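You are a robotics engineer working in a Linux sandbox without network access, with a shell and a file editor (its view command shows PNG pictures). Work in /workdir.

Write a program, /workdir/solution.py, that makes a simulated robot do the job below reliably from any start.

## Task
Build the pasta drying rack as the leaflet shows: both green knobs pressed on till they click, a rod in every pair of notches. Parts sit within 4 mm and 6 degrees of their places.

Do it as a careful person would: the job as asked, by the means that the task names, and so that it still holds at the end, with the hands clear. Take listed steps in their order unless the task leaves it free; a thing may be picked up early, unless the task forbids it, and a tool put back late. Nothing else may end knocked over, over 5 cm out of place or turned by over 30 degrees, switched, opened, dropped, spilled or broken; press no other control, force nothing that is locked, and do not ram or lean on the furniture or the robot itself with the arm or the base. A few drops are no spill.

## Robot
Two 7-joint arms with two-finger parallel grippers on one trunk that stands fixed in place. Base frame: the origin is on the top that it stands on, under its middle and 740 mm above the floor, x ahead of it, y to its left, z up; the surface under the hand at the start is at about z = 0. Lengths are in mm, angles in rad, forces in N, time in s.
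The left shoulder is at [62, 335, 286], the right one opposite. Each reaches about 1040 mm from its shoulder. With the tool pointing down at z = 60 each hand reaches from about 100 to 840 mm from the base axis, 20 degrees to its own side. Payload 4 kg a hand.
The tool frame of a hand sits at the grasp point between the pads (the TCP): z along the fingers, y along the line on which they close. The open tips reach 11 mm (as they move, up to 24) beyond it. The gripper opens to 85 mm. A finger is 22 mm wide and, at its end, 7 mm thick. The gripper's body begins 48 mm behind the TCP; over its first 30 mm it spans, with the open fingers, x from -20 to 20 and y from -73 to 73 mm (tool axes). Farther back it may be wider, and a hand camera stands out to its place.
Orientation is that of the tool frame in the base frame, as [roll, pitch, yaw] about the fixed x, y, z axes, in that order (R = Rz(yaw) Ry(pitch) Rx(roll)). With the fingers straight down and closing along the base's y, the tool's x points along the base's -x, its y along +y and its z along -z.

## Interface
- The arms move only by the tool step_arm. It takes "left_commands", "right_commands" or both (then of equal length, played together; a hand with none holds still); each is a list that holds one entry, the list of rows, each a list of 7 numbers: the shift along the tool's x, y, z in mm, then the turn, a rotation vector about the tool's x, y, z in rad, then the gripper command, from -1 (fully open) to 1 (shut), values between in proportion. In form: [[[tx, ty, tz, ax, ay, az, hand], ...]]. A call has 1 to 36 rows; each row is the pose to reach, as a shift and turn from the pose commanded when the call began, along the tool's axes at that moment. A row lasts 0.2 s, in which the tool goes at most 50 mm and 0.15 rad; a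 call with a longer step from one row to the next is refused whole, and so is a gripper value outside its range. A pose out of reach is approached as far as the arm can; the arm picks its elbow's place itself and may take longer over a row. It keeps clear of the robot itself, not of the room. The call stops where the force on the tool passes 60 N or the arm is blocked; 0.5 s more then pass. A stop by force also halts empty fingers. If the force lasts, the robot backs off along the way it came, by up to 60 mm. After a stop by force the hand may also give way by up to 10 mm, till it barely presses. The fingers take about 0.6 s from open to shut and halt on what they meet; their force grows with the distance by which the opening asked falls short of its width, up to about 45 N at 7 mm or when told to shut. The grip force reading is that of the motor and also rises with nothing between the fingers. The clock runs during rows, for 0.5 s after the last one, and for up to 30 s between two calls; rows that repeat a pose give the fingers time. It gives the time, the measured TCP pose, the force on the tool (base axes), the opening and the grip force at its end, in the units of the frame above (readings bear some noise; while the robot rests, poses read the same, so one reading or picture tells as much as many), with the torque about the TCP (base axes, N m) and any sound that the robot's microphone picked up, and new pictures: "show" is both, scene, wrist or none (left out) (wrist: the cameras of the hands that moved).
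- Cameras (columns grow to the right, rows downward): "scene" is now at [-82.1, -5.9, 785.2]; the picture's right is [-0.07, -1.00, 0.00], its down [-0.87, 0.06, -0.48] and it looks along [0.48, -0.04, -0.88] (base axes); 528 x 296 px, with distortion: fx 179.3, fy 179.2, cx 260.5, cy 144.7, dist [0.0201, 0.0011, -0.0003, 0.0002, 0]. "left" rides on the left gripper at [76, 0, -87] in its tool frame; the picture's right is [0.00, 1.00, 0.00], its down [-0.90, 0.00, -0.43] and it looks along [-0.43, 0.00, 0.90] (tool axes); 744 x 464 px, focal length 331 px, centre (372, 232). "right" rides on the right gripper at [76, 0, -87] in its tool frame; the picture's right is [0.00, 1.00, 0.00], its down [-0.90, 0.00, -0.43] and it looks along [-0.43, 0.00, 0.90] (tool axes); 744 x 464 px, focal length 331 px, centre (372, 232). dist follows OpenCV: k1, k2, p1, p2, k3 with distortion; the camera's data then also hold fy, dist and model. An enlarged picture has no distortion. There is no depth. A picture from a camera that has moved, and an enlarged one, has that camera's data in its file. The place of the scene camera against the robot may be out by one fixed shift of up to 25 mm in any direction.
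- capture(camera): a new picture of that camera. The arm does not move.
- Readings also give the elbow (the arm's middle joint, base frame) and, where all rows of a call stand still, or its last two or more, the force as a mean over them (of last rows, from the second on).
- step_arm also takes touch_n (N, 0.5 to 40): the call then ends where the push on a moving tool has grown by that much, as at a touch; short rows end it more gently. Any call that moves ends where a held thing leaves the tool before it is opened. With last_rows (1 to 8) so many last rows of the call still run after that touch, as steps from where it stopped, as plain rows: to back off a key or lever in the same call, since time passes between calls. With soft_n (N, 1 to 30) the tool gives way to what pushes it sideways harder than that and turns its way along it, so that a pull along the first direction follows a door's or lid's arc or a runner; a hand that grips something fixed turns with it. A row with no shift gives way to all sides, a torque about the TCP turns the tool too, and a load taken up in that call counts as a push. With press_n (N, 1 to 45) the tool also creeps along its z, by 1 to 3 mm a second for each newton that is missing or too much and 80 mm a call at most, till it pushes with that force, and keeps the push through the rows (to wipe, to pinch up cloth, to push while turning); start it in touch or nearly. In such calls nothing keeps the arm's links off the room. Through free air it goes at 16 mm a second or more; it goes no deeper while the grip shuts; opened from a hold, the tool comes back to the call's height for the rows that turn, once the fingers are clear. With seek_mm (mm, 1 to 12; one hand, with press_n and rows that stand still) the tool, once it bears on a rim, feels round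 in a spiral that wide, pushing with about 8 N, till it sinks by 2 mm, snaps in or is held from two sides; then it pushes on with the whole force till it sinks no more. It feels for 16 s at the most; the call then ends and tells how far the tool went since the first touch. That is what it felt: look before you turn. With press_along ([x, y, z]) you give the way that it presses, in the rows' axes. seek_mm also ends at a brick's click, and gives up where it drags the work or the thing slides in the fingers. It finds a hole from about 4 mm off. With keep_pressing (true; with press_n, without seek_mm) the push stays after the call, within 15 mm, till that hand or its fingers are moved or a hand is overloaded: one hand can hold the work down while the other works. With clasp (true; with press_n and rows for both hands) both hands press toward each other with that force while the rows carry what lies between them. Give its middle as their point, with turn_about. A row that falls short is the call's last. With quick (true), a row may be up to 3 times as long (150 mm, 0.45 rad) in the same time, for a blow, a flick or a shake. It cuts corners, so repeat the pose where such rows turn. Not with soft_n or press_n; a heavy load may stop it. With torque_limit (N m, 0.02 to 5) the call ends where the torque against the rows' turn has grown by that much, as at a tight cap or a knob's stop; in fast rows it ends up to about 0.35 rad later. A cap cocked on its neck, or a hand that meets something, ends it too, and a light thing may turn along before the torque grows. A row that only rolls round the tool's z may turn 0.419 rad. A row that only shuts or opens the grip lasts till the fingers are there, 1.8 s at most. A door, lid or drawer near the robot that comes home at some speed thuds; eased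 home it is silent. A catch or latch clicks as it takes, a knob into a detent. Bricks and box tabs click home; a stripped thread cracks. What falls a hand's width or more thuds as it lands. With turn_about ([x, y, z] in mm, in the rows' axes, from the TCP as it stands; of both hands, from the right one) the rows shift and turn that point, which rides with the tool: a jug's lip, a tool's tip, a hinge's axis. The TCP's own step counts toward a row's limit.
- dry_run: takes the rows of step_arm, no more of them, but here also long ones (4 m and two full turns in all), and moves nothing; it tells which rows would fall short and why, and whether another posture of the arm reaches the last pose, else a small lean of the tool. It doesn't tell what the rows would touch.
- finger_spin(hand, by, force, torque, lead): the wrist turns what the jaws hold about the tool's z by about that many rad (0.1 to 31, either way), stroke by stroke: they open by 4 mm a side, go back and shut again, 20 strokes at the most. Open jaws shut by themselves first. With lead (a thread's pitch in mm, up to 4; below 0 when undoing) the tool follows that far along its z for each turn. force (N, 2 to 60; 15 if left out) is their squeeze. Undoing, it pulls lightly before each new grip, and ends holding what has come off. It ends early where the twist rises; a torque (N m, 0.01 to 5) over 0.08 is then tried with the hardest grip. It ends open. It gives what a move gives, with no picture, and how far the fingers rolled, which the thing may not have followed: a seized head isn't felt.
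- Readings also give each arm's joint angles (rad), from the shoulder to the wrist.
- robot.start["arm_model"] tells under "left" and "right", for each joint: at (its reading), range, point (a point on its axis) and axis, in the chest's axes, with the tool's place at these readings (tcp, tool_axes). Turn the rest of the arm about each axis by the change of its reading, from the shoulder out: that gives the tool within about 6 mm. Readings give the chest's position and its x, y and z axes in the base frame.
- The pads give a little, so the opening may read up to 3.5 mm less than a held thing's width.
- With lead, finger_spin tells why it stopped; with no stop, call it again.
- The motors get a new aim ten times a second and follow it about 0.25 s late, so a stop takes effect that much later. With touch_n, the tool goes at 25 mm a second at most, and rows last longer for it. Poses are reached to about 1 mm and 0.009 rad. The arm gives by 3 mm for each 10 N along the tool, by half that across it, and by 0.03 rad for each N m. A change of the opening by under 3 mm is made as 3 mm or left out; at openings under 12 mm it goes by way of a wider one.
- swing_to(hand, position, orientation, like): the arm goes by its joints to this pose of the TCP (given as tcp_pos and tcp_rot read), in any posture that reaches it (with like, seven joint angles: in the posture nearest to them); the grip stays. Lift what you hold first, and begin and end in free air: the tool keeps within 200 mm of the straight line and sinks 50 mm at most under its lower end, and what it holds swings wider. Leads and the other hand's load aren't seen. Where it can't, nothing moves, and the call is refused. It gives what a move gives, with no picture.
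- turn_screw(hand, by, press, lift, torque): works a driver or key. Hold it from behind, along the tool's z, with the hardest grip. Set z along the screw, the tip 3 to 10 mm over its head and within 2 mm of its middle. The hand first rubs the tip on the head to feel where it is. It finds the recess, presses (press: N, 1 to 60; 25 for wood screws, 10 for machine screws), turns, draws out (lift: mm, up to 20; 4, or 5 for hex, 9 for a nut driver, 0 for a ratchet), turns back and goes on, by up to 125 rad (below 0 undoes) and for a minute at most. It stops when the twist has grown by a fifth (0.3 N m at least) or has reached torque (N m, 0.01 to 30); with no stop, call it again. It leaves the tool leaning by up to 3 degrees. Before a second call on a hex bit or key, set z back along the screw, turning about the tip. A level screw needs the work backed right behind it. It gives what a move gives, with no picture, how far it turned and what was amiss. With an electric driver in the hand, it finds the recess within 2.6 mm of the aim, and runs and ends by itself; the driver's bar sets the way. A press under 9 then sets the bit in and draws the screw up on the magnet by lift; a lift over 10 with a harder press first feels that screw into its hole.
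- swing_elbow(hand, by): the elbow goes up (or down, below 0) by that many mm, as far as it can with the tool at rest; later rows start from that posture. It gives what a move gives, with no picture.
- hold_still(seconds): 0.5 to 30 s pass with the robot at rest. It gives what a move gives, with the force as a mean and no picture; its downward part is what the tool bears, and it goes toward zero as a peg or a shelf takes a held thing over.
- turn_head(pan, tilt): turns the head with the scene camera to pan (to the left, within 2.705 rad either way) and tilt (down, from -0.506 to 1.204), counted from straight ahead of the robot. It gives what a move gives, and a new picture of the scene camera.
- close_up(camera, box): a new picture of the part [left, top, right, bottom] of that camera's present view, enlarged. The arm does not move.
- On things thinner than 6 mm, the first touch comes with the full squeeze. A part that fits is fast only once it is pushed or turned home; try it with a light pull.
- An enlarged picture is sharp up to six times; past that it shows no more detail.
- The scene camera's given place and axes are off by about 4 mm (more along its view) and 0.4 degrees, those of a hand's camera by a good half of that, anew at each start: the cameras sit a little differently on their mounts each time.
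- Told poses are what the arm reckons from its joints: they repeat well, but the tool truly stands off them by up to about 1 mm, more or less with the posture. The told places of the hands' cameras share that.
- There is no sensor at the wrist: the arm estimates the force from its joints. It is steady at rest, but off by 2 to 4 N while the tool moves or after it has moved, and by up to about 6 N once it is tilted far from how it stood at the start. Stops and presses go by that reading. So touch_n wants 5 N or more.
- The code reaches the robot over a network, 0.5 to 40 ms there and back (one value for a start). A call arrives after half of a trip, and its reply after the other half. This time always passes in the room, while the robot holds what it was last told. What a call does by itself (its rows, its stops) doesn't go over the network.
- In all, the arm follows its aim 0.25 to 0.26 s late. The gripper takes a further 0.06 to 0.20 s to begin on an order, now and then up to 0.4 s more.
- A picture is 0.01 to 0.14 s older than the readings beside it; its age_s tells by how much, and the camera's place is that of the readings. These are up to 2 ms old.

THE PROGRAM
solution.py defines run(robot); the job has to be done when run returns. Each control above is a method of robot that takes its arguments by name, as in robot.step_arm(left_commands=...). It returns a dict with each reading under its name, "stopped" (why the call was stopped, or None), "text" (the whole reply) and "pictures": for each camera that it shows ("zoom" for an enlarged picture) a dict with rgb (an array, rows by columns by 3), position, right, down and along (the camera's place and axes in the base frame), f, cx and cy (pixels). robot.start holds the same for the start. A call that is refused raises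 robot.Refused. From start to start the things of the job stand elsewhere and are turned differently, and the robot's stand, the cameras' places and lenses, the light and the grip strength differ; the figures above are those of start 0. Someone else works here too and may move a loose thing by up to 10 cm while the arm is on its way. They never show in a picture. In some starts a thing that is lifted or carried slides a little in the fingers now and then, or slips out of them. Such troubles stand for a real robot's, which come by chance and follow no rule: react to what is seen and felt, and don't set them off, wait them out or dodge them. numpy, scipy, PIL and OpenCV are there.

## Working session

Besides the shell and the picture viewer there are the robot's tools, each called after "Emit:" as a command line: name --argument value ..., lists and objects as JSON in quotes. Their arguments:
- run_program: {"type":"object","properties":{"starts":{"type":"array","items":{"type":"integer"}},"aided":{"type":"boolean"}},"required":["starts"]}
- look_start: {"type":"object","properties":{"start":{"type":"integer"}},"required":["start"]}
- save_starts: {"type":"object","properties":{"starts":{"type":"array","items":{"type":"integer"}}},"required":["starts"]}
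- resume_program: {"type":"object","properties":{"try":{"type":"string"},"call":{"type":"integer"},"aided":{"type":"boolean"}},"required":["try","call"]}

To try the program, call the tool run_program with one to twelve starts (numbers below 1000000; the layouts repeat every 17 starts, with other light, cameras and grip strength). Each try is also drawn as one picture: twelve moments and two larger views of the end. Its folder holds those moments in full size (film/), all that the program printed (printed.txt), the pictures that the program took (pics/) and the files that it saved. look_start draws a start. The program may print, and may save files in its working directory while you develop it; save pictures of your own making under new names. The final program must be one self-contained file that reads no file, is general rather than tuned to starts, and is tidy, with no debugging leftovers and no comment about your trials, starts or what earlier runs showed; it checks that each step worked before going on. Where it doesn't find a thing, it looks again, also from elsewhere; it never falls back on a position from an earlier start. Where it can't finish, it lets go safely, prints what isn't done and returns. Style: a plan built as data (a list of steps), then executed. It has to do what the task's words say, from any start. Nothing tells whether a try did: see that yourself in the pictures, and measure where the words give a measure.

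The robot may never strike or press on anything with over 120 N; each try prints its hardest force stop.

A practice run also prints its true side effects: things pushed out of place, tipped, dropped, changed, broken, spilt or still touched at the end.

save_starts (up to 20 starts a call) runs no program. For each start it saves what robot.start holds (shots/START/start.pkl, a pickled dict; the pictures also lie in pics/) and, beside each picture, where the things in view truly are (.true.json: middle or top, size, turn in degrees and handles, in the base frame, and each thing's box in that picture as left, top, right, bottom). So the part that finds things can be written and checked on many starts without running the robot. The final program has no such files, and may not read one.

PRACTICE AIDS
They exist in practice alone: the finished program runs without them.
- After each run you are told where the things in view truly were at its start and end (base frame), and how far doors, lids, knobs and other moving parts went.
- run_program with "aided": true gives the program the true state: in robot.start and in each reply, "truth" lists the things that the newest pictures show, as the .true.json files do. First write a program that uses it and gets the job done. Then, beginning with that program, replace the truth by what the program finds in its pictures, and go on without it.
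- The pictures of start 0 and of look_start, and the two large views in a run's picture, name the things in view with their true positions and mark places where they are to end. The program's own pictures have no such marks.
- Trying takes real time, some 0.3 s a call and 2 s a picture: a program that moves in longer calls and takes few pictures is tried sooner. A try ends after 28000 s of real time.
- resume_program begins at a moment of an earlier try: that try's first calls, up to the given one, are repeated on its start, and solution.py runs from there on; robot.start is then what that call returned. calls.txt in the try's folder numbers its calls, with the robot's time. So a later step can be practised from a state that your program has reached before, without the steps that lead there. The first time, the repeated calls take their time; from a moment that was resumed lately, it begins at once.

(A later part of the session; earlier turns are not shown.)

Emit:
run_program --starts '[78,79,80,81,82,83,84,85,86,87,88,89]'

```text
start 78: the program ran to its end; ended at 1348 s after 868 calls; force stops 0; side effects: none; picture: runs/025_start78/film.png
truly, at the start (base frame, mm): marble rack base middle [269.0, -74.0, 26.0], turned 179.0 degrees; rack post middle [406.0, 326.0, 133.0], turned -92.0 degrees; notched arm middle [159.0, 324.0, 21.0], turned 170.0 degrees; rack post middle [403.0, 251.0, 133.0], turned -92.0 degrees; notched arm middle [247.0, 237.0, 21.0], turned -2.0 degrees; tie bar middle [304.0, 235.0, 14.0], turned -92.0 degrees; drying rod middle [176.0, -369.0, 26.0], turned 174.0 degrees; drying rod middle [216.0, -374.0, 26.0], turned 174.0 degrees; drying rod middle [256.0, -378.0, 26.0], turned 174.0 degrees; drying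 rod middle [295.0, -383.0, 26.0], turned 174.0 degrees; drying rod middle [335.0, -387.0, 26.0], turned 174.0 degrees; drying rod middle [375.0, -392.0, 26.0], turned 174.0 degrees; green knob middle [455.0, 92.0, 12.0], turned -127.0 degrees; green knob middle [331.0, 35.0, 13.0], turned -92.0 degrees; drying rack leaflet middle [580.0, -80.0, 133.0], turned -90.0 degrees; rod board middle [300.0, -383.0, 13.0], turned -96.0 degrees
truly, at the end (base frame, mm): marble rack base middle [269.0, -74.0, 26.0], turned 179.0 degrees; rack post middle [164.0, -72.0, 147.0], turned 179.0 degrees; notched arm middle [165.0, -72.0, 235.0], turned 179.0 degrees; rack post middle [374.0, -76.0, 147.0], turned -91.0 degrees; notched arm middle [374.0, -76.0, 235.0], turned -1.0 degrees; tie bar middle [269.0, -73.0, 254.0], turned -1.0 degrees; drying rod middle [268.0, -184.0, 244.0], turned 89.0 degrees; drying rod middle [268.0, -149.0, 244.0], turned 89.0 degrees; drying rod middle [272.0, 36.0, 244.0], turned -91.0 degrees; drying rod middle [271.0, 1.0, 244.0], turned 89.0 degrees; drying rod middle [268.0, -114.0, 244.0], turned -91.0 degrees; drying rod middle [270.0, -34.0, 244.0], turned -91.0 degrees; green knob middle [164.0, -72.0, 274.0], turned -90.0 degrees; green knob middle [374.0, -76.0, 274.0], turned -44.0 degrees
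Setback: the fingers met something.
Setback: no knob is seen that can be taken to its seat.
Setback: the fingers met something.
Setback: no knob is seen that can be taken to its seat.
The rack is built.

start 79: the program ran to its end; ended at 971 s after 665 calls; force stops 0; side effects: none; picture: runs/025_start79/film.png
truly, at the start (base frame, mm): marble rack base middle [305.0, -83.0, 26.0], turned -79.0 degrees; rack post middle [451.0, 328.0, 133.0], turned -92.0 degrees; notched arm middle [180.0, 353.0, 13.0], turned -8.0 degrees; rack post middle [448.0, 254.0, 133.0], turned -92.0 degrees; notched arm middle [292.0, 239.0, 21.0], turned -2.0 degrees; tie bar middle [350.0, 237.0, 14.0], turned -92.0 degrees; drying rod middle [198.0, -405.0, 26.0], turned 180.0 degrees; drying rod middle [238.0, -405.0, 26.0], turned 180.0 degrees; drying rod middle [278.0, -405.0, 26.0], turned 180.0 degrees; drying rod middle [318.0, -406.0, 26.0], turned 180.0 degrees; drying rod middle [358.0, -406.0, 26.0], turned 180.0 degrees; drying rod middle [398.0, -406.0, 26.0], turned 180.0 degrees; green knob middle [385.0, 134.0, 21.0], turned -81.0 degrees; green knob middle [474.0, -2.0, 13.0], turned -78.0 degrees; drying rack leaflet middle [631.0, -70.0, 133.0], turned -90.0 degrees; fresh pasta sheet middle [605.0, -440.0, 28.0], its own corners [[539.0, -345.0, 26.0], [539.0, -535.0, 27.0], [669.0, -532.0, 27.0], [669.0, -348.0, 27.0]], 100% lying open
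truly, at the end (base frame, mm): marble rack base middle [305.0, -83.0, 26.0], turned -79.0 degrees; rack post middle [284.0, 20.0, 147.0], turned -169.0 degrees; notched arm middle [284.0, 20.0, 235.0], turned 102.0 degrees; rack post middle [326.0, -186.0, 147.0], turned -169.0 degrees; notched arm middle [326.0, -185.0, 235.0], turned -79.0 degrees; tie bar middle [305.0, -83.0, 254.0], turned -79.0 degrees; drying rod middle [197.0, -106.0, 244.0], turned 12.0 degrees; drying rod middle [412.0, -61.0, 244.0], turned 12.0 degrees; drying rod middle [231.0, -98.0, 244.0], turned 12.0 degrees; drying rod middle [378.0, -67.0, 244.0], turned -169.0 degrees; drying rod middle [266.0, -92.0, 244.0], turned 12.0 degrees; drying rod middle [344.0, -76.0, 244.0], turned -168.0 degrees; green knob middle [326.0, -186.0, 274.0], turned -86.0 degrees; green knob middle [284.0, 20.0, 274.0], turned -70.0 degrees
Setback: the fingers met something.
The rack is built.

start 80: the program ran to its end; ended at 820 s after 580 calls; force stops 0; side effects: none; picture: runs/025_start80/film.png
truly, at the start (base frame, mm): marble rack base middle [323.0, -30.0, 26.0], turned -168.0 degrees; rack post middle [456.0, 455.0, 133.0], turned -87.0 degrees; notched arm middle [222.0, 319.0, 21.0], turned -164.0 degrees; rack post middle [460.0, 380.0, 133.0], turned -87.0 degrees; notched arm middle [307.0, 351.0, 21.0], turned 3.0 degrees; tie bar middle [364.0, 354.0, 14.0], turned -87.0 degrees; drying rod middle [199.0, -338.0, 26.0], turned -170.0 degrees; drying rod middle [238.0, -331.0, 26.0], turned -170.0 degrees; drying rod middle [278.0, -324.0, 26.0], turned -170.0 degrees; drying rod middle [317.0, -317.0, 26.0], turned -170.0 degrees; drying rod middle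 [356.0, -310.0, 26.0], turned -170.0 degrees; drying rod middle [396.0, -302.0, 26.0], turned -170.0 degrees; green knob middle [362.0, 132.0, 13.0], turned 18.0 degrees; green knob middle [419.0, 357.0, 21.0], turned 169.0 degrees; drying rack leaflet middle [630.0, 20.0, 133.0], turned -90.0 degrees; rod board middle [321.0, -316.0, 13.0], turned -80.0 degrees
truly, at the end (base frame, mm): marble rack base middle [323.0, -30.0, 26.0], turned -168.0 degrees; rack post middle [426.0, -8.0, 147.0], turned -78.0 degrees; notched arm middle [425.0, -8.0, 235.0], turned -168.0 degrees; rack post middle [220.0, -52.0, 147.0], turned -168.0 degrees; notched arm middle [220.0, -52.0, 235.0], turned 12.0 degrees; tie bar middle [323.0, -30.0, 254.0], turned -168.0 degrees; drying rod middle [299.0, 77.0, 244.0], turned -78.0 degrees; drying rod middle [347.0, -138.0, 244.0], turned 102.0 degrees; drying rod middle [305.0, 43.0, 244.0], turned 102.0 degrees; drying rod middle [338.0, -103.0, 244.0], turned 102.0 degrees; drying rod middle [314.0, 9.0, 244.0], turned 102.0 degrees; drying rod middle [331.0, -69.0, 244.0], turned 102.0 degrees; green knob middle [426.0, -8.0, 274.0], turned 88.0 degrees; green knob middle [220.0, -52.0, 274.0], turned 161.0 degrees
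The rack is built.

start 81: the program ran to its end; ended at 1450 s after 892 calls; force stops 0; side effects: none; picture: runs/025_start81/film.png
truly, at the start (base frame, mm): marble rack base middle [351.0, -40.0, 26.0], turned -90.0 degrees; rack post middle [455.0, 375.0, 133.0], turned -90.0 degrees; notched arm middle [120.0, 116.0, 13.0], turned 175.0 degrees; rack post middle [455.0, 300.0, 133.0], turned -90.0 degrees; notched arm middle [304.0, 249.0, 21.0], turned 178.0 degrees; tie bar middle [383.0, 277.0, 14.0], turned -78.0 degrees; drying rod middle [182.0, -379.0, 26.0], turned 177.0 degrees; drying rod middle [222.0, -382.0, 26.0], turned 177.0 degrees; drying rod middle [262.0, -384.0, 26.0], turned 177.0 degrees; drying rod middle [302.0, -386.0, 26.0], turned 177.0 degrees; drying rod middle [342.0, -388.0, 26.0], turned 177.0 degrees; drying rod middle [382.0, -390.0, 26.0], turned 177.0 degrees; green knob middle [515.0, 429.0, 13.0], turned 164.0 degrees; green knob middle [499.0, 362.0, 21.0], turned -117.0 degrees; fresh pasta sheet middle [605.0, -390.0, 28.0], its own corners [[539.0, -294.0, 26.0], [539.0, -485.0, 27.0], [669.0, -481.0, 27.0], [669.0, -297.0, 27.0]], 100% lying open; pasta board middle [605.0, -390.0, 14.0], turned -90.0 degrees
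truly, at the end (base frame, mm): marble rack base middle [351.0, -40.0, 26.0], turned -90.0 degrees; rack post middle [351.0, 65.0, 147.0], turned -90.0 degrees; notched arm middle [351.0, -145.0, 235.0], turned 90.0 degrees; rack post middle [350.0, -145.0, 147.0], turned -90.0 degrees; notched arm middle [351.0, 65.0, 235.0], turned 90.0 degrees; tie bar middle [350.0, -40.0, 254.0], turned -90.0 degrees; drying rod middle [241.0, -39.0, 244.0], turned 180.0 degrees; drying rod middle [461.0, -40.0, 244.0], turned 0.0 degrees; drying rod middle [276.0, -40.0, 244.0], turned 180.0 degrees; drying rod middle [426.0, -39.0, 244.0], turned 180.0 degrees; drying rod middle [311.0, -39.0, 244.0], turned 0.0 degrees; drying rod middle [391.0, -39.0, 244.0], turned 0.0 degrees; green knob middle [351.0, 65.0, 274.0], turned 100.0 degrees; green knob middle [350.0, -145.0, 274.0], turned 162.0 degrees
Setback: the arm wasn't caught.
Setback: the part has slipped out.
Setback: the part has slipped out.
solution.py:2116: UserWarning: Gimbal lock detected. Setting third angle to zero since it is not possible to uniquely determine all angles.
  DEBUG('setdown', hand, place)
Setback: a move fell short.
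The rack is built.

start 82: the program ran to its end; ended at 906 s after 627 calls; force stops 0; side effects: none; picture: runs/025_start82/film.png
truly, at the start (base frame, mm): marble rack base middle [316.0, -139.0, 26.0], turned 4.0 degrees; rack post middle [468.0, 334.0, 133.0], turned -93.0 degrees; notched arm middle [152.0, 137.0, 13.0], turned 10.0 degrees; rack post middle [464.0, 259.0, 133.0], turned -93.0 degrees; notched arm middle [309.0, 246.0, 21.0], turned -3.0 degrees; tie bar middle [366.0, 244.0, 14.0], turned -93.0 degrees; drying rod middle [211.0, -370.0, 26.0], turned 178.0 degrees; drying rod middle [251.0, -371.0, 26.0], turned 178.0 degrees; drying rod middle [291.0, -372.0, 26.0], turned 178.0 degrees; drying rod middle [331.0, -374.0, 26.0], turned 178.0 degrees; drying rod middle [371.0, -375.0, 26.0], turned 178.0 degrees; drying rod middle [411.0, -376.0, 26.0], turned 178.0 degrees; green knob middle [500.0, 121.0, 21.0], turned 30.0 degrees; green knob middle [240.0, 302.0, 21.0], turned 76.0 degrees; drying rack leaflet middle [630.0, -80.0, 133.0], turned -90.0 degrees; rod board middle [335.0, -374.0, 13.0], turned -92.0 degrees
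truly, at the end (base frame, mm): marble rack base middle [316.0, -139.0, 26.0], turned 4.0 degrees; rack post middle [421.0, -131.0, 147.0], turned -86.0 degrees; notched arm middle [421.0, -131.0, 235.0], turned 4.0 degrees; rack post middle [212.0, -146.0, 147.0], turned -176.0 degrees; notched arm middle [212.0, -146.0, 235.0], turned 4.0 degrees; tie bar middle [317.0, -139.0, 254.0], turned 4.0 degrees; drying rod middle [309.0, -29.0, 244.0], turned -86.0 degrees; drying rod middle [323.0, -248.0, 244.0], turned 94.0 degrees; drying rod middle [311.0, -64.0, 244.0], turned 94.0 degrees; drying rod middle [323.0, -213.0, 244.0], turned -86.0 degrees; drying rod middle [314.0, -98.0, 244.0], turned -86.0 degrees; drying rod middle [319.0, -178.0, 244.0], turned -86.0 degrees; green knob middle [212.0, -146.0, 274.0], turned 6.0 degrees; green knob middle [421.0, -131.0, 274.0], turned -3.0 degrees
Setback: a move fell short.
The rack is built.

start 83: the program ran to its end; ended at 918 s after 678 calls; force stops 0; side effects: none; picture: runs/025_start83/film.png
truly, at the start (base frame, mm): marble rack base middle [322.0, 5.0, 26.0], turned 31.0 degrees; rack post middle [443.0, 424.0, 133.0], turned -88.0 degrees; notched arm middle [223.0, 373.0, 21.0], turned 180.0 degrees; rack post middle [445.0, 349.0, 133.0], turned -88.0 degrees; notched arm middle [310.0, 374.0, 21.0], turned 17.0 degrees; tie bar middle [383.0, 312.0, 14.0], turned -88.0 degrees; drying rod middle [192.0, -374.0, 26.0], turned -167.0 degrees; drying rod middle [231.0, -365.0, 26.0], turned -167.0 degrees; drying rod middle [270.0, -355.0, 26.0], turned -167.0 degrees; drying rod middle [309.0, -346.0, 26.0], turned -167.0 degrees; drying rod middle [348.0, -337.0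, 26.0], turned -167.0 degrees; drying rod middle [387.0, -327.0, 26.0], turned -167.0 degrees; green knob middle [319.0, 214.0, 21.0], turned -1.0 degrees; green knob middle [515.0, 502.0, 13.0], turned 39.0 degrees; fresh pasta sheet middle [605.0, -340.0, 28.0], its own corners [[539.0, -244.0, 26.0], [539.0, -435.0, 27.0], [669.0, -431.0, 27.0], [669.0, -247.0, 27.0]], 100% lying open; pasta board middle [605.0, -340.0, 14.0], turned -90.0 degrees
truly, at the end (base frame, mm): marble rack base middle [322.0, 5.0, 26.0], turned 31.0 degrees; rack post middle [412.0, 60.0, 147.0], turned -149.0 degrees; notched arm middle [232.0, -49.0, 235.0], turned -149.0 degrees; rack post middle [232.0, -49.0, 147.0], turned -149.0 degrees; notched arm middle [411.0, 59.0, 235.0], turned -149.0 degrees; tie bar middle [322.0, 5.0, 254.0], turned -149.0 degrees; drying rod middle [265.0, 99.0, 244.0], turned -59.0 degrees; drying rod middle [377.0, -90.0, 244.0], turned 121.0 degrees; drying rod middle [283.0, 69.0, 244.0], turned 121.0 degrees; drying rod middle [359.0, -60.0, 244.0], turned -59.0 degrees; drying rod middle [301.0, 39.0, 244.0], turned -59.0 degrees; drying rod middle [341.0, -30.0, 244.0], turned -59.0 degrees; green knob middle [232.0, -49.0, 274.0], turned 25.0 degrees; green knob middle [412.0, 60.0, 274.0], turned 41.0 degrees
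The rack is built.

start 84: the program ran to its end; ended at 918 s after 665 calls; force stops 0; side effects: none; picture: runs/025_start84/film.png
truly, at the start (base frame, mm): marble rack base middle [294.0, 245.0, 26.0], turned -175.0 degrees; rack post middle [447.0, 600.0, 133.0], turned -85.0 degrees; notched arm middle [194.0, 503.0, 21.0], turned 36.0 degrees; rack post middle [454.0, 526.0, 133.0], turned -85.0 degrees; notched arm middle [301.0, 492.0, 21.0], turned 5.0 degrees; tie bar middle [358.0, 497.0, 14.0], turned -85.0 degrees; drying rod middle [195.0, -48.0, 26.0], turned 180.0 degrees; drying rod middle [235.0, -48.0, 26.0], turned 180.0 degrees; drying rod middle [275.0, -49.0, 26.0], turned 180.0 degrees; drying rod middle [315.0, -49.0, 26.0], turned 180.0 degrees; drying rod middle [355.0, -49.0, 26.0], turned 180.0 degrees; drying rod middle [395.0, -50.0, 26.0], turned 180.0 degrees; green knob middle [473.0, 301.0, 13.0], turned 125.0 degrees; green knob middle [419.0, 367.0, 21.0], turned 97.0 degrees; rod board middle [319.0, -49.0, 13.0], turned -90.0 degrees; post board middle [351.0, 496.0, 13.0], turned -85.0 degrees
truly, at the end (base frame, mm): marble rack base middle [294.0, 245.0, 26.0], turned -175.0 degrees; rack post middle [398.0, 254.0, 147.0], turned -175.0 degrees; notched arm middle [398.0, 254.0, 235.0], turned 5.0 degrees; rack post middle [189.0, 236.0, 147.0], turned -85.0 degrees; notched arm middle [189.0, 236.0, 235.0], turned 5.0 degrees; tie bar middle [294.0, 245.0, 254.0], turned 5.0 degrees; drying rod middle [299.0, 170.0, 244.0], turned -85.0 degrees; drying rod middle [286.0, 320.0, 244.0], turned -85.0 degrees; drying rod middle [284.0, 354.0, 244.0], turned -85.0 degrees; drying rod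 middle [303.0, 135.0, 244.0], turned -85.0 degrees; drying rod middle [290.0, 285.0, 244.0], turned 95.0 degrees; drying rod middle [296.0, 205.0, 244.0], turned -85.0 degrees; green knob middle [189.0, 236.0, 274.0], turned -107.0 degrees; green knob middle [398.0, 254.0, 274.0], turned 89.0 degrees
Setback: the seat can't be reached with this grip.
The rack is built.

start 85: the program ran to its end; ended at 762 s after 561 calls; force stops 0; side effects: none; picture: runs/025_start85/film.png
truly, at the start (base frame, mm): marble rack base middle [307.0, -72.0, 26.0], turned -85.0 degrees; rack post middle [436.0, 384.0, 133.0], turned -85.0 degrees; notched arm middle [204.0, 275.0, 21.0], turned -154.0 degrees; rack post middle [443.0, 310.0, 133.0], turned -85.0 degrees; notched arm middle [290.0, 276.0, 21.0], turned 5.0 degrees; tie bar middle [347.0, 281.0, 14.0], turned -85.0 degrees; drying rod middle [235.0, -394.0, 26.0], turned 180.0 degrees; drying rod middle [275.0, -394.0, 26.0], turned 180.0 degrees; drying rod middle [315.0, -394.0, 26.0], turned 180.0 degrees; drying rod middle [355.0, -394.0, 26.0], turned 180.0 degrees; drying rod middle [395.0, -394.0, 26.0], turned 180.0 degrees; drying rod middle [435.0, -394.0, 26.0], turned 180.0 degrees; green knob middle [467.0, 38.0, 13.0], turned 34.0 degrees; green knob middle [498.0, 186.0, 21.0], turned 74.0 degrees; drying rack leaflet middle [631.0, -83.0, 133.0], turned -90.0 degrees; rod board middle [359.0, -394.0, 13.0], turned -90.0 degrees
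truly, at the end (base frame, mm): marble rack base middle [307.0, -72.0, 26.0], turned -85.0 degrees; rack post middle [298.0, 32.0, 147.0], turned -175.0 degrees; notched arm middle [316.0, -176.0, 235.0], turned 95.0 degrees; rack post middle [316.0, -177.0, 147.0], turned -85.0 degrees; notched arm middle [298.0, 33.0, 235.0], turned -85.0 degrees; tie bar middle [307.0, -72.0, 254.0], turned -85.0 degrees; drying rod middle [198.0, -81.0, 244.0], turned -175.0 degrees; drying rod middle [417.0, -62.0, 244.0], turned -175.0 degrees; drying rod middle [232.0, -78.0, 244.0], turned -175.0 degrees; drying rod middle [381.0, -65.0, 244.0], turned 5.0 degrees; drying rod middle [267.0, -76.0, 244.0], turned -175.0 degrees; drying rod middle [347.0, -68.0, 244.0], turned -175.0 degrees; green knob middle [298.0, 32.0, 274.0], turned -179.0 degrees; green knob middle [316.0, -177.0, 274.0], turned 81.0 degrees
The rack is built.

start 86: the program ran to its end; ended at 794 s after 566 calls; force stops 0; side effects: none; picture: runs/025_start86/film.png
truly, at the start (base frame, mm): marble rack base middle [345.0, -185.0, 26.0], turned -141.0 degrees; rack post middle [467.0, 224.0, 133.0], turned -89.0 degrees; notched arm middle [248.0, 127.0, 21.0], turned 1.0 degrees; rack post middle [468.0, 149.0, 133.0], turned -89.0 degrees; notched arm middle [313.0, 128.0, 21.0], turned 1.0 degrees; tie bar middle [370.0, 129.0, 14.0], turned -89.0 degrees; drying rod middle [183.0, -491.0, 26.0], turned 163.0 degrees; drying rod middle [221.0, -503.0, 26.0], turned 163.0 degrees; drying rod middle [259.0, -515.0, 26.0], turned 163.0 degrees; drying rod middle [298.0, -526.0, 26.0], turned 163.0 degrees; drying rod middle [336.0, -538.0, 26.0], turned 163.0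 degrees; drying rod middle [374.0, -550.0, 26.0], turned 163.0 degrees; green knob middle [122.0, 36.0, 13.0], turned 58.0 degrees; green knob middle [410.0, 13.0, 21.0], turned 5.0 degrees; drying rack leaflet middle [630.0, -180.0, 133.0], turned -90.0 degrees; rod board middle [301.0, -528.0, 13.0], turned -107.0 degrees
truly, at the end (base frame, mm): marble rack base middle [345.0, -185.0, 26.0], turned -141.0 degrees; rack post middle [427.0, -118.0, 147.0], turned -141.0 degrees; notched arm middle [427.0, -118.0, 235.0], turned 39.0 degrees; rack post middle [264.0, -251.0, 147.0], turned -140.0 degrees; notched arm middle [264.0, -251.0, 235.0], turned 40.0 degrees; tie bar middle [345.0, -184.0, 254.0], turned 39.0 degrees; drying rod middle [276.0, -99.0, 244.0], turned -51.0 degrees; drying rod middle [416.0, -270.0, 244.0], turned 129.0 degrees; drying rod middle [298.0, -127.0, 244.0], turned -51.0 degrees; drying rod middle [393.0, -243.0, 244.0], turned -51.0 degrees; drying rod middle [371.0, -216.0, 244.0], turned -51.0 degrees; drying rod middle [321.0, -153.0, 244.0], turned -51.0 degrees; green knob middle [264.0, -251.0, 274.0], turned 42.0 degrees; green knob middle [427.0, -118.0, 274.0], turned -38.0 degrees
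The rack is built.

start 87: the program ran to its end; ended at 817 s after 578 calls; force stops 0; side effects: none; picture: runs/025_start87/film.png
truly, at the start (base frame, mm): marble rack base middle [323.0, 21.0, 26.0], turned -83.0 degrees; rack post middle [448.0, 432.0, 133.0], turned -90.0 degrees; notched arm middle [228.0, 338.0, 21.0], turned 0.0 degrees; rack post middle [448.0, 357.0, 133.0], turned -90.0 degrees; notched arm middle [293.0, 338.0, 21.0], turned 0.0 degrees; tie bar middle [389.0, 374.0, 14.0], turned -98.0 degrees; drying rod middle [169.0, -297.0, 26.0], turned 175.0 degrees; drying rod middle [208.0, -301.0, 26.0], turned 175.0 degrees; drying rod middle [248.0, -305.0, 26.0], turned 175.0 degrees; drying rod middle [288.0, -308.0, 26.0], turned 175.0 degrees; drying rod middle [328.0, -312.0, 26.0], turned 175.0 degrees; drying rod middle [368.0, -315.0, 26.0], turned 175.0 degrees; green knob middle [442.0, -86.0, 13.0], turned -157.0 degrees; green knob middle [489.0, 284.0, 21.0], turned 164.0 degrees; drying rack leaflet middle [630.0, 20.0, 133.0], turned -90.0 degrees; fresh pasta sheet middle [605.0, -340.0, 28.0], its own corners [[539.0, -244.0, 26.0], [539.0, -435.0, 27.0], [669.0, -431.0, 27.0], [669.0, -247.0, 27.0]], 100% lying open
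truly, at the end (base frame, mm): marble rack base middle [323.0, 21.0, 26.0], turned -83.0 degrees; rack post middle [310.0, 125.0, 147.0], turned -173.0 degrees; notched arm middle [336.0, -83.0, 235.0], turned -83.0 degrees; rack post middle [336.0, -83.0, 147.0], turned -83.0 degrees; notched arm middle [310.0, 126.0, 235.0], turned -83.0 degrees; tie bar middle [324.0, 21.0, 254.0], turned -83.0 degrees; drying rod middle [214.0, 8.0, 244.0], turned 7.0 degrees; drying rod middle [433.0, 36.0, 244.0], turned -173.0 degrees; drying rod middle [284.0, 17.0, 244.0], turned 7.0 degrees; drying rod middle [363.0, 26.0, 244.0], turned -173.0 degrees; drying rod middle [249.0, 13.0, 244.0], turned 7.0 degrees; drying rod middle [397.0, 31.0, 244.0], turned -173.0 degrees; green knob middle [310.0, 125.0, 274.0], turned 179.0 degrees; green knob middle [336.0, -83.0, 274.0], turned 128.0 degrees
The rack is built.

start 88: the program ran to its end; ended at 788 s after 569 calls; force stops 0; side effects: none; picture: runs/025_start88/film.png
truly, at the start (base frame, mm): marble rack base middle [347.0, 40.0, 26.0], turned -158.0 degrees; rack post middle [465.0, 486.0, 133.0], turned -90.0 degrees; notched arm middle [204.0, 473.0, 20.0], turned -30.0 degrees; rack post middle [465.0, 411.0, 133.0], turned -90.0 degrees; notched arm middle [310.0, 392.0, 21.0], turned 0.0 degrees; tie bar middle [367.0, 391.0, 14.0], turned -90.0 degrees; drying rod middle [182.0, -306.0, 26.0], turned -165.0 degrees; drying rod middle [220.0, -295.0, 26.0], turned -165.0 degrees; drying rod middle [259.0, -285.0, 26.0], turned -165.0 degrees; drying rod middle [298.0, -275.0, 26.0], turned -165.0 degrees; drying rod middle [336.0, -265.0, 26.0], turned -165.0 degrees;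 drying rod middle [375.0, -255.0, 26.0], turned -165.0 degrees; green knob middle [331.0, 214.0, 13.0], turned 172.0 degrees; green knob middle [257.0, 211.0, 13.0], turned 85.0 degrees; drying rack leaflet middle [630.0, 70.0, 133.0], turned -90.0 degrees; fresh pasta sheet middle [605.0, -290.0, 28.0], its own corners [[539.0, -195.0, 26.0], [539.0, -385.0, 27.0], [669.0, -382.0, 27.0], [669.0, -198.0, 27.0]], 100% lying open
truly, at the end (base frame, mm): marble rack base middle [347.0, 40.0, 26.0], turned -158.0 degrees; rack post middle [444.0, 80.0, 147.0], turned -158.0 degrees; notched arm middle [444.0, 80.0, 235.0], turned 22.0 degrees; rack post middle [250.0, 0.0, 147.0], turned -158.0 degrees; notched arm middle [250.0, 0.0, 235.0], turned 22.0 degrees; tie bar middle [347.0, 40.0, 254.0], turned -158.0 degrees; drying rod middle [305.0, 142.0, 244.0], turned -68.0 degrees; drying rod middle [388.0, -61.0, 244.0], turned 112.0 degrees; drying rod middle [317.0, 109.0, 244.0], turned 112.0 degrees; drying rod middle [332.0, 77.0, 244.0], turned 112.0 degrees; drying rod middle [374.0, -30.0, 244.0], turned -68.0 degrees; drying rod middle [361.0, 3.0, 244.0], turned -68.0 degrees; green knob middle [444.0, 80.0, 274.0], turned 81.0 degrees; green knob middle [250.0, 0.0, 274.0], turned 62.0 degrees
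The rack is built.

start 89: the program ran to its end; ended at 1058 s after 716 calls; force stops 0; side effects: none; picture: runs/025_start89/film.png
truly, at the start (base frame, mm): marble rack base middle [345.0, -35.0, 26.0], turned -101.0 degrees; rack post middle [465.0, 369.0, 133.0], turned -94.0 degrees; notched arm middle [199.0, 294.0, 20.0], turned 149.0 degrees; rack post middle [460.0, 294.0, 133.0], turned -94.0 degrees; notched arm middle [304.0, 284.0, 21.0], turned -4.0 degrees; tie bar middle [380.0, 326.0, 14.0], turned 77.0 degrees; drying rod middle [195.0, -342.0, 26.0], turned 167.0 degrees; drying rod middle [234.0, -351.0, 26.0], turned 167.0 degrees; drying rod middle [273.0, -361.0, 26.0], turned 167.0 degrees; drying rod middle [312.0, -370.0, 26.0], turned 167.0 degrees; drying rod middle [351.0, -379.0, 26.0], turned 167.0 degrees; drying rod middle [390.0, -388.0, 26.0], turned 167.0 degrees; green knob middle [384.0, 152.0, 21.0], turned 63.0 degrees; green knob middle [485.0, -141.0, 13.0], turned 0.0 degrees; drying rack leaflet middle [626.0, -25.0, 133.0], turned -90.0 degrees; fresh pasta sheet middle [605.0, -390.0, 28.0], its own corners [[539.0, -294.0, 26.0], [539.0, -485.0, 27.0], [669.0, -481.0, 27.0], [669.0, -297.0, 27.0]], 100% lying open
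truly, at the end (base frame, mm): marble rack base middle [345.0, -35.0, 26.0], turned -101.0 degrees; rack post middle [365.0, 68.0, 147.0], turned -101.0 degrees; notched arm middle [365.0, 68.0, 235.0], turned -101.0 degrees; rack post middle [325.0, -139.0, 147.0], turned -101.0 degrees; notched arm middle [325.0, -138.0, 235.0], turned -101.0 degrees; tie bar middle [345.0, -35.0, 254.0], turned 79.0 degrees; drying rod middle [418.0, -48.0, 244.0], turned -11.0 degrees; drying rod middle [305.0, -28.0, 244.0], turned 169.0 degrees; drying rod middle [453.0, -55.0, 244.0], turned -11.0 degrees; drying rod middle [236.0, -15.0, 244.0], turned 169.0 degrees; drying rod middle [271.0, -22.0, 244.0], turned 169.0 degrees; drying rod middle [384.0, -43.0, 244.0], turned 169.0 degrees; green knob middle [325.0, -139.0, 274.0], turned 138.0 degrees; green knob middle [365.0, 68.0, 274.0], turned -18.0 degrees
Setback: the post isn't where it was.
The rack is built.
```

```bash
cd /workdir; ls runs/025_start78 | grep -v "^o\|^state" ; cat dev/lg.sh; for s in 78 79 81 82 84 89; do echo == $s; grep -n "TROUBLE" runs/025_start$s/log.txt | cut -c1-220; done; tail -5 runs/025_start78/printed.txt
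```

```text
calls.txt
film
film.png
log.txt
pics
printed.txt
solution.py
#!/bin/bash
# lg.sh run from to : log lines between robot times
awk -v a=${2:-0} -v b=${3:-99999} '{t=substr($0,2,6)+0; if(t>=a&&t<=b) print}' /workdir/runs/$1/log.txt | grep -v " sight \| again \|fit leaflet\|] things" | sed -e 's/ \+/ /g' -e 's/\[ /[/g' -e 's/ \]/]/g' -e 's/stopped in row . (\(left\|right\) hand): the force on the tool changed by as much as was asked.*/touch/' -e 's/spread \[[^]]*\]//' | cut -c1-${4:-230}
== 78
92:[ 405.3] TROUBLE Trouble('the fingers met something') ['carry_out:2145', 'seize:1988']
119:[ 488.3] TROUBLE Trouble('no knob is seen that can be taken to its seat') ['carry_out:2143', 'approach:1973', 'choose:1918']
149:[ 635.4] TROUBLE Trouble('the fingers met something') ['carry_out:2145', 'seize:1988']
176:[ 716.1] TROUBLE Trouble('no knob is seen that can be taken to its seat') ['carry_out:2143', 'approach:1973', 'choose:1918']
== 79
55:[ 293.7] TROUBLE Trouble('the fingers met something') ['carry_out:2145', 'seize:1988']
== 81
46:[ 244.3] TROUBLE Trouble("the arm wasn't caught") ['carry_out:2145', 'seize:1995']
76:[ 396.3] TROUBLE Trouble('the part has slipped out') ['carry_out:2152', 'insert:2072', 'sight:2048', 'travel:1393']
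118:[ 582.9] TROUBLE Trouble('the part has slipped out') ['carry_out:2150', 'set_down:2113', 'travel:1393']
179:[ 846.5] TROUBLE Trouble('a move fell short') ['carry_out:2148', 'move:1087']
== 82
119:[ 495.9] TROUBLE Trouble('a move fell short') ['carry_out:2148', 'move:1087']
== 84
160:[ 618.6] TROUBLE Trouble("the seat can't be reached with this grip") ['carry_out:2152', 'insert:2072', 'sight:2045']
== 89
94:[ 424.0] TROUBLE Trouble("the post isn't where it was") ['carry_out:2152', 'insert:2072', 'sight:2056', 'measure_mates:2038']
Setback: the fingers met something.
Setback: no knob is seen that can be taken to its seat.
Setback: the fingers met something.
Setback: no knob is seen that can be taken to its seat.
The rack is built.
```

```bash
cd /workdir && bash dev/lg.sh 025_start78 370 800 260 | grep -v "inspect \(post\|arm\|tie\)"; grep -n "things" runs/025_start78/log.txt | cut -c1-700
```

```text
[373.9] reply right [370.1 -76.2 292.9] rpy[169.3 18.8 178.9] w 24.0 F [-1. -0.7 1.4] ["touch
[373.9] insert knob 1 short 2.5 rel [-0.2 0.1 2.5] rpy[0.1 0.3 0.] F [-1. -0.7 1.4]
[376.0] reply right [372. -74.5 291.4] rpy[168.6 19.6 178.6] w 24.0 F [-4.1 -2.2 17.5] ['heard: snap']
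[382.1] fit inspect knob 1 [374.1 -74.5 259.6] rpy[0.1 -0.8 178.8] sup 0.99 fill 0.99 found 180 miss 2 len 182 #41 moved [-0.1 0.1 0.1] rpy[0.1 -0.8 -0.2]
[382.1] STEP knob 2 cpu 72
[382.1] choice left cost 10.1 thing [453. 92. 14.] grasp (0, 0) lean 0 tool [449.9 97.7 33.8] rpy[171.1 14.8 88.6] setdown True q [0.42 0.32 -0. 2.24 -0.49 0.37 -1.55]
[400.7] fit examine knob [442.1 92.5 8.9] rpy[-0. 81.4 3.8] sup 0.97 fill 0.64 found 399 miss 17 len 388 #42 moved [3.3 0.4 1.5] rpy[-2.8 0. 0.4]
[405.3] reply left [449.7 99.9 36.2] rpy[171.3 14.8 91.6] w 39.2 F [-2.2 -0.5 1.1] ["touch
[405.3] TROUBLE Trouble('the fingers met something') ['carry_out:2145', 'seize:1988']
[410.2] route left [[440.0, 115.0, 93.0], [423.0, 156.0, 335.0], [254.0, -74.0, 480.0]]
[488.3] fit inspect knob 1 [374.3 -74.4 260.1] rpy[0.4 0.6 178.9] sup 0.87 fill 0.85 found 307 miss 48 len 356 #48 moved [-0.5 1.9 -0.3] rpy[0.4 0.6 -0.2]
[488.3] fit inspect knob 2 [161.4 -73.6 260.8] rpy[0. -0. 179.1] sup 0.25 fill 0.00 found 93 miss 267 len 360 #49 moved [3.8 1.7 0.2] rpy[0. -0. 0.]
[488.3] fit inspect rod 1 [287.4 -32.4 244.8] rpy[0. -0.2 179.] sup 0.16 fill 0.02 found 317 miss 1651 len 1968 #50 moved [-17.6 -0.6 0.2] rpy[0. -0.2 0.1]
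[488.3] fit inspect rod 2 [256.9 -113.9 242.8] rpy[0. 0.1 178.8] sup 0.17 fill 0.01 found 314 miss 1606 len 1920 #51 moved [11.5 1.5 -1.4] rpy[0. 0.1 -0.1]
[488.3] fit inspect rod 3 [268. 0.7 244.7] rpy[-0. 0. 178.7] sup 0.17 fill 0.00 found 289 miss 1474 len 1762 #52 moved [2.3 1.7 -0.] rpy[-0. 0. -0.2]
[488.3] fit inspect rod 4 [297.6 -148.1 244.1] rpy[0. -1.2 178.2] sup 0.19 fill 0.07 found 345 miss 1568 len 1913 #53 moved [-29.6 -0.1 -0.] rpy[0. -1.2 -0.7]
[488.3] fit inspect rod 5 [249.4 37. 243.1] rpy[0. 0.4 179.2] sup 0.16 fill 0.01 found 273 miss 1433 len 1706 #54 moved [21.4 0.8 -1.7] rpy[0. 0.4 0.3]
[488.3] fit inspect rod 6 [297.1 -181.6 244.1] rpy[0. 0.1 179.7] sup 0.12 fill 0.12 found 233 miss 1500 len 1733 #55 moved [-29.7 -1.6 0.1] rpy[0. 0.1 0.8]
[488.3] STEP knob 2 cpu 107
[488.3] TROUBLE Trouble('no knob is seen that can be taken to its seat') ['carry_out:2143', 'approach:1973', 'choose:1918']
[590.3] fit inspect knob 1 [374.2 -74.5 260.1] rpy[0.2 0.6 179.1] sup 0.88 fill 0.86 found 313 miss 47 len 359 #61 moved [-0.4 2.3 0.1] rpy[0.2 0.6 0.]
[590.3] fit inspect knob 2 [166.4 -68.9 259.9] rpy[0. 0. 179.] sup 0.30 fill 0.00 found 100 miss 220 len 320 #62 moved [-0.8 -2.9 -0.6] rpy[0. 0. -0.]
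[590.3] fit inspect rod 1 [293.3 -35.6 244.3] rpy[-0. -0.2 179.1] sup 0.18 fill 0.01 found 387 miss 1611 len 1998 #63 moved [-23.7 1.8 0.3] rpy[-0. -0.2 0.5]
[590.3] fit inspect rod 2 [262.9 -114.6 244.2] rpy[-0. 0.6 178.6] sup 0.18 fill 0.01 found 353 miss 1643 len 1995 #64 moved [5.5 1.5 0.3] rpy[-0. 0.6 0.]
[590.3] fit inspect rod 3 [252.1 -2. 245.] rpy[-0. 1.1 178.9] sup 0.20 fill 0.00 found 287 miss 1361 len 1648 #65 moved [17.9 4.2 1.] rpy[-0. 1.1 0.3]
[590.3] fit inspect rod 4 [264.7 -147.8 243.8] rpy[0. 0.4 179.2] sup 0.20 fill 0.06 found 346 miss 1538 len 1884 #66 moved [3.1 -0.3 -0.1] rpy[0. 0.4 0.6]
[590.3] fit inspect rod 5 [249. 38. 244.9] rpy[0. -0.2 178.8] sup 0.15 fill 0.01 found 271 miss 1499 len 1769 #67 moved [21.7 -0.7 0.8] rpy[0. -0.2 0.2]
[590.3] fit inspect rod 6 [295. -183.5 245.] rpy[0. -0.9 177.7] sup 0.16 fill 0.13 found 309 miss 1458 len 1767 #68 moved [-27.7 -0.4 1.1] rpy[0. -0.9 -0.9]
[590.3] STEP knob 2 cpu 136
[590.3] choice left cost 10.6 thing [454. 94. 12.] grasp (0, 0) lean 0 tool [450.5 99. 32.2] rpy[171.1 14.8 89.5] setdown True q [0.42 0.33 -0. 2.24 -0.49 0.36 -1.56]
[590.3] route left [[400.0, 91.0, 370.0], [414.0, 135.0, 335.0], [385.0, 124.0, 125.0]]
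[630.7] fit examine knob [442. 92.8 9.3] rpy[-0. 81.4 2.8] sup 0.97 fill 0.60 found 396 miss 20 len 388 #69 moved [1.2 -0.5 1.] rpy[-1. 0. 0.1]
[635.4] reply left [451.9 100.9 36.] rpy[171. 14.5 90.5] w 39.2 F [-2.6 0.1 1.] ["touch
[635.4] TROUBLE Trouble('the fingers met something') ['carry_out:2145', 'seize:1988']
[640.3] route left [[442.0, 116.0, 92.0], [417.0, 128.0, 341.0], [253.0, -72.0, 480.0]]
[716.1] fit inspect knob 1 [374. -74.4 260.3] rpy[0.2 0.4 178.9] sup 0.87 fill 0.88 found 258 miss 43 len 301 #75 moved [-0.2 1.9 -0.1] rpy[0.2 0.4 -0.3]
[716.1] fit inspect knob 2 [166.3 -70.7 260.6] rpy[0. -0. 179.2] sup 0.21 fill 0.00 found 64 miss 225 len 289 #76 moved [-0.9 -1. -0.2] rpy[0. -0. 0.1]
[716.1] fit inspect rod 1 [283.9 -35.1 244.5] rpy[-0. -0.1 179.2] sup 0.17 fill 0.01 found 356 miss 1624 len 1980 #77 moved [-14.7 2.3 -0.2] rpy[-0. -0.1 0.3]
[716.1] fit inspect rod 2 [242.3 -113. 244.1] rpy[0. 0.6 179.4] sup 0.16 fill 0.01 found 303 miss 1629 len 1933 #78 moved [25.8 0.9 -0.4] rpy[0. 0.6 0.4]
[716.1] fit inspect rod 3 [249.4 1.6 244.3] rpy[-0. -0.8 179.1] sup 0.14 fill 0.00 found 235 miss 1423 len 1659 #79 moved [20.4 1.3 -0.4] rpy[-0. -0.8 0.2]
[716.1] fit inspect rod 4 [292.8 -147.9 244.2] rpy[-0. 0.5 178.9] sup 0.17 fill 0.06 found 327 miss 1572 len 1899 #80 moved [-25.1 -0.1 -0.4] rpy[-0. 0.5 -0.]
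[716.1] fit inspect rod 5 [261. 34.4 244.6] rpy[0. -0.8 177.9] sup 0.19 fill 0.01 found 358 miss 1385 len 1743 #81 moved [9.2 3.3 -0.2] rpy[0. -0.8 -1.]
[716.1] fit inspect rod 6 [297.7 -182.9 244.] rpy[0. 0.2 178.] sup 0.12 fill 0.13 found 251 miss 1481 len 1732 #82 moved [-30.6 -0.2 -0.5] rpy[0. 0.2 -1.]
[716.1] STEP knob 2 cpu 169
[716.1] TROUBLE Trouble('no knob is seen that can be taken to its seat') ['carry_out:2143', 'approach:1973', 'choose:1918']
20:[  54.5] things [('wall', [1095, 0, 750]), ('leaflet', [556, -79, 137]), ('base', [268, -73, 26]), ('post', [406, 326, 133]), ('post', [402, 260, 128]), ('arm', [159, 323, 20]), ('arm', [247, 237, 20]), ('bar', [304, 235, 14]), ('knob', [331, 36, 13]), ('knob', [453, 92, 14]), ('rod', [255, -379, 26]), ('rod', [295, -383, 25]), ('rod', [336, -387, 27]), ('rod', [373, -397, 18]), ('rod', [216, -374, 27]), ('rod', [176, -369, 26]), ('holder', [406, 326, 17]), ('holder', [402, 260, 17])] missing {} built ['base']
117:[ 488.3] things [('wall', [1095, 0, 750]), ('holder', [406, 326, 17]), ('holder', [402, 260, 17]), ('leaflet', [559, -79, 134]), ('base', [268, -73, 26]), ('post', [374, -73, 147]), ('post', [165, -72, 147]), ('arm', [374, -75, 235]), ('arm', [164, -71, 236]), ('bar', [269, -72, 254]), ('knob', [374, -74, 273]), ('knob', [454, 94, 12]), ('rod', [255, -379, 27]), ('rod', [295, -383, 26]), ('rod', [336, -389, 28]), ('rod', [373, -400, 21]), ('rod', [215, -376, 24]), ('rod', [175, -373, 24])] missing {} built ['base', 'post 1', 'post 2', 'arm 1', 'arm 2', 'tie bar', 'knob 1']
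143:[ 590.3] things [('wall', [1095, 0, 750]), ('holder', [406, 326, 17]), ('holder', [402, 260, 17]), ('leaflet', [558, -79, 136]), ('base', [268, -73, 26]), ('post', [374, -73, 146]), ('post', [165, -72, 147]), ('arm', [374, -76, 234]), ('arm', [164, -71, 236]), ('bar', [269, -72, 254]), ('knob', [374, -74, 273]), ('knob', [454, 94, 12]), ('rod', [255, -379, 27]), ('rod', [295, -384, 26]), ('rod', [335, -387, 24]), ('rod', [176, -368, 26]), ('rod', [374, -400, 21]), ('rod', [216, -372, 25])] missing {} built ['base', 'post 1', 'post 2', 'arm 1', 'arm 2', 'tie bar', 'knob 1']
174:[ 716.1] things [('wall', [1095, 0, 750]), ('holder', [406, 326, 17]), ('holder', [402, 260, 17]), ('leaflet', [557, -78, 136]), ('base', [268, -72, 26]), ('post', [374, -73, 147]), ('post', [165, -72, 147]), ('arm', [373, -74, 236]), ('arm', [164, -71, 236]), ('bar', [268, -71, 255]), ('knob', [374, -74, 273]), ('knob', [453, 94, 12]), ('rod', [255, -379, 28]), ('rod', [295, -382, 26]), ('rod', [334, -390, 24]), ('rod', [374, -392, 21]), ('rod', [176, -368, 26]), ('rod', [215, -378, 24])] missing {} built ['base', 'post 1', 'post 2', 'arm 1', 'arm 2', 'tie bar', 'knob 1']
199:[ 820.5] things [('wall', [1095, 0, 750]), ('holder', [406, 326, 17]), ('holder', [402, 260, 17]), ('leaflet', [558, -79, 136]), ('base', [268, -72, 26]), ('post', [374, -74, 147]), ('post', [165, -72, 147]), ('arm', [373, -74, 236]), ('arm', [164, -70, 236]), ('bar', [268, -72, 254]), ('knob', [374, -74, 273]), ('knob', [454, 94, 12]), ('rod', [256, -379, 28]), ('rod', [296, -381, 26]), ('rod', [335, -391, 25]), ('rod', [176, -368, 26]), ('rod', [375, -391, 25]), ('rod', [216, -372, 26])] missing {} built ['base', 'post 1', 'post 2', 'arm 1', 'arm 2', 'tie bar', 'knob 1']
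322:[1330.9] things [('wall', [1095, 0, 750]), ('holder', [406, 326, 17]), ('holder', [402, 260, 17]), ('leaflet', [558, -79, 136]), ('base', [269, -73, 26]), ('post', [375, -77, 147]), ('post', [164, -71, 146]), ('arm', [373, -75, 236]), ('arm', [164, -71, 236]), ('bar', [268, -72, 255]), ('knob', [374, -74, 273]), ('knob', [162, -71, 269]), ('rod', [269, -32, 246]), ('rod', [268, -113, 245]), ('rod', [270, 2, 244]), ('rod', [268, -148, 245]), ('rod', [272, 37, 244]), ('rod', [267, -182, 244])] missing {} built ['base', 'post 1', 'post 2', 'arm 1', 'arm 2', 'tie bar', 'knob 1', 'knob 2', 'rod 1', 'rod 2', 'rod 3', 'rod 4', 'rod 5', 'rod 6']
```

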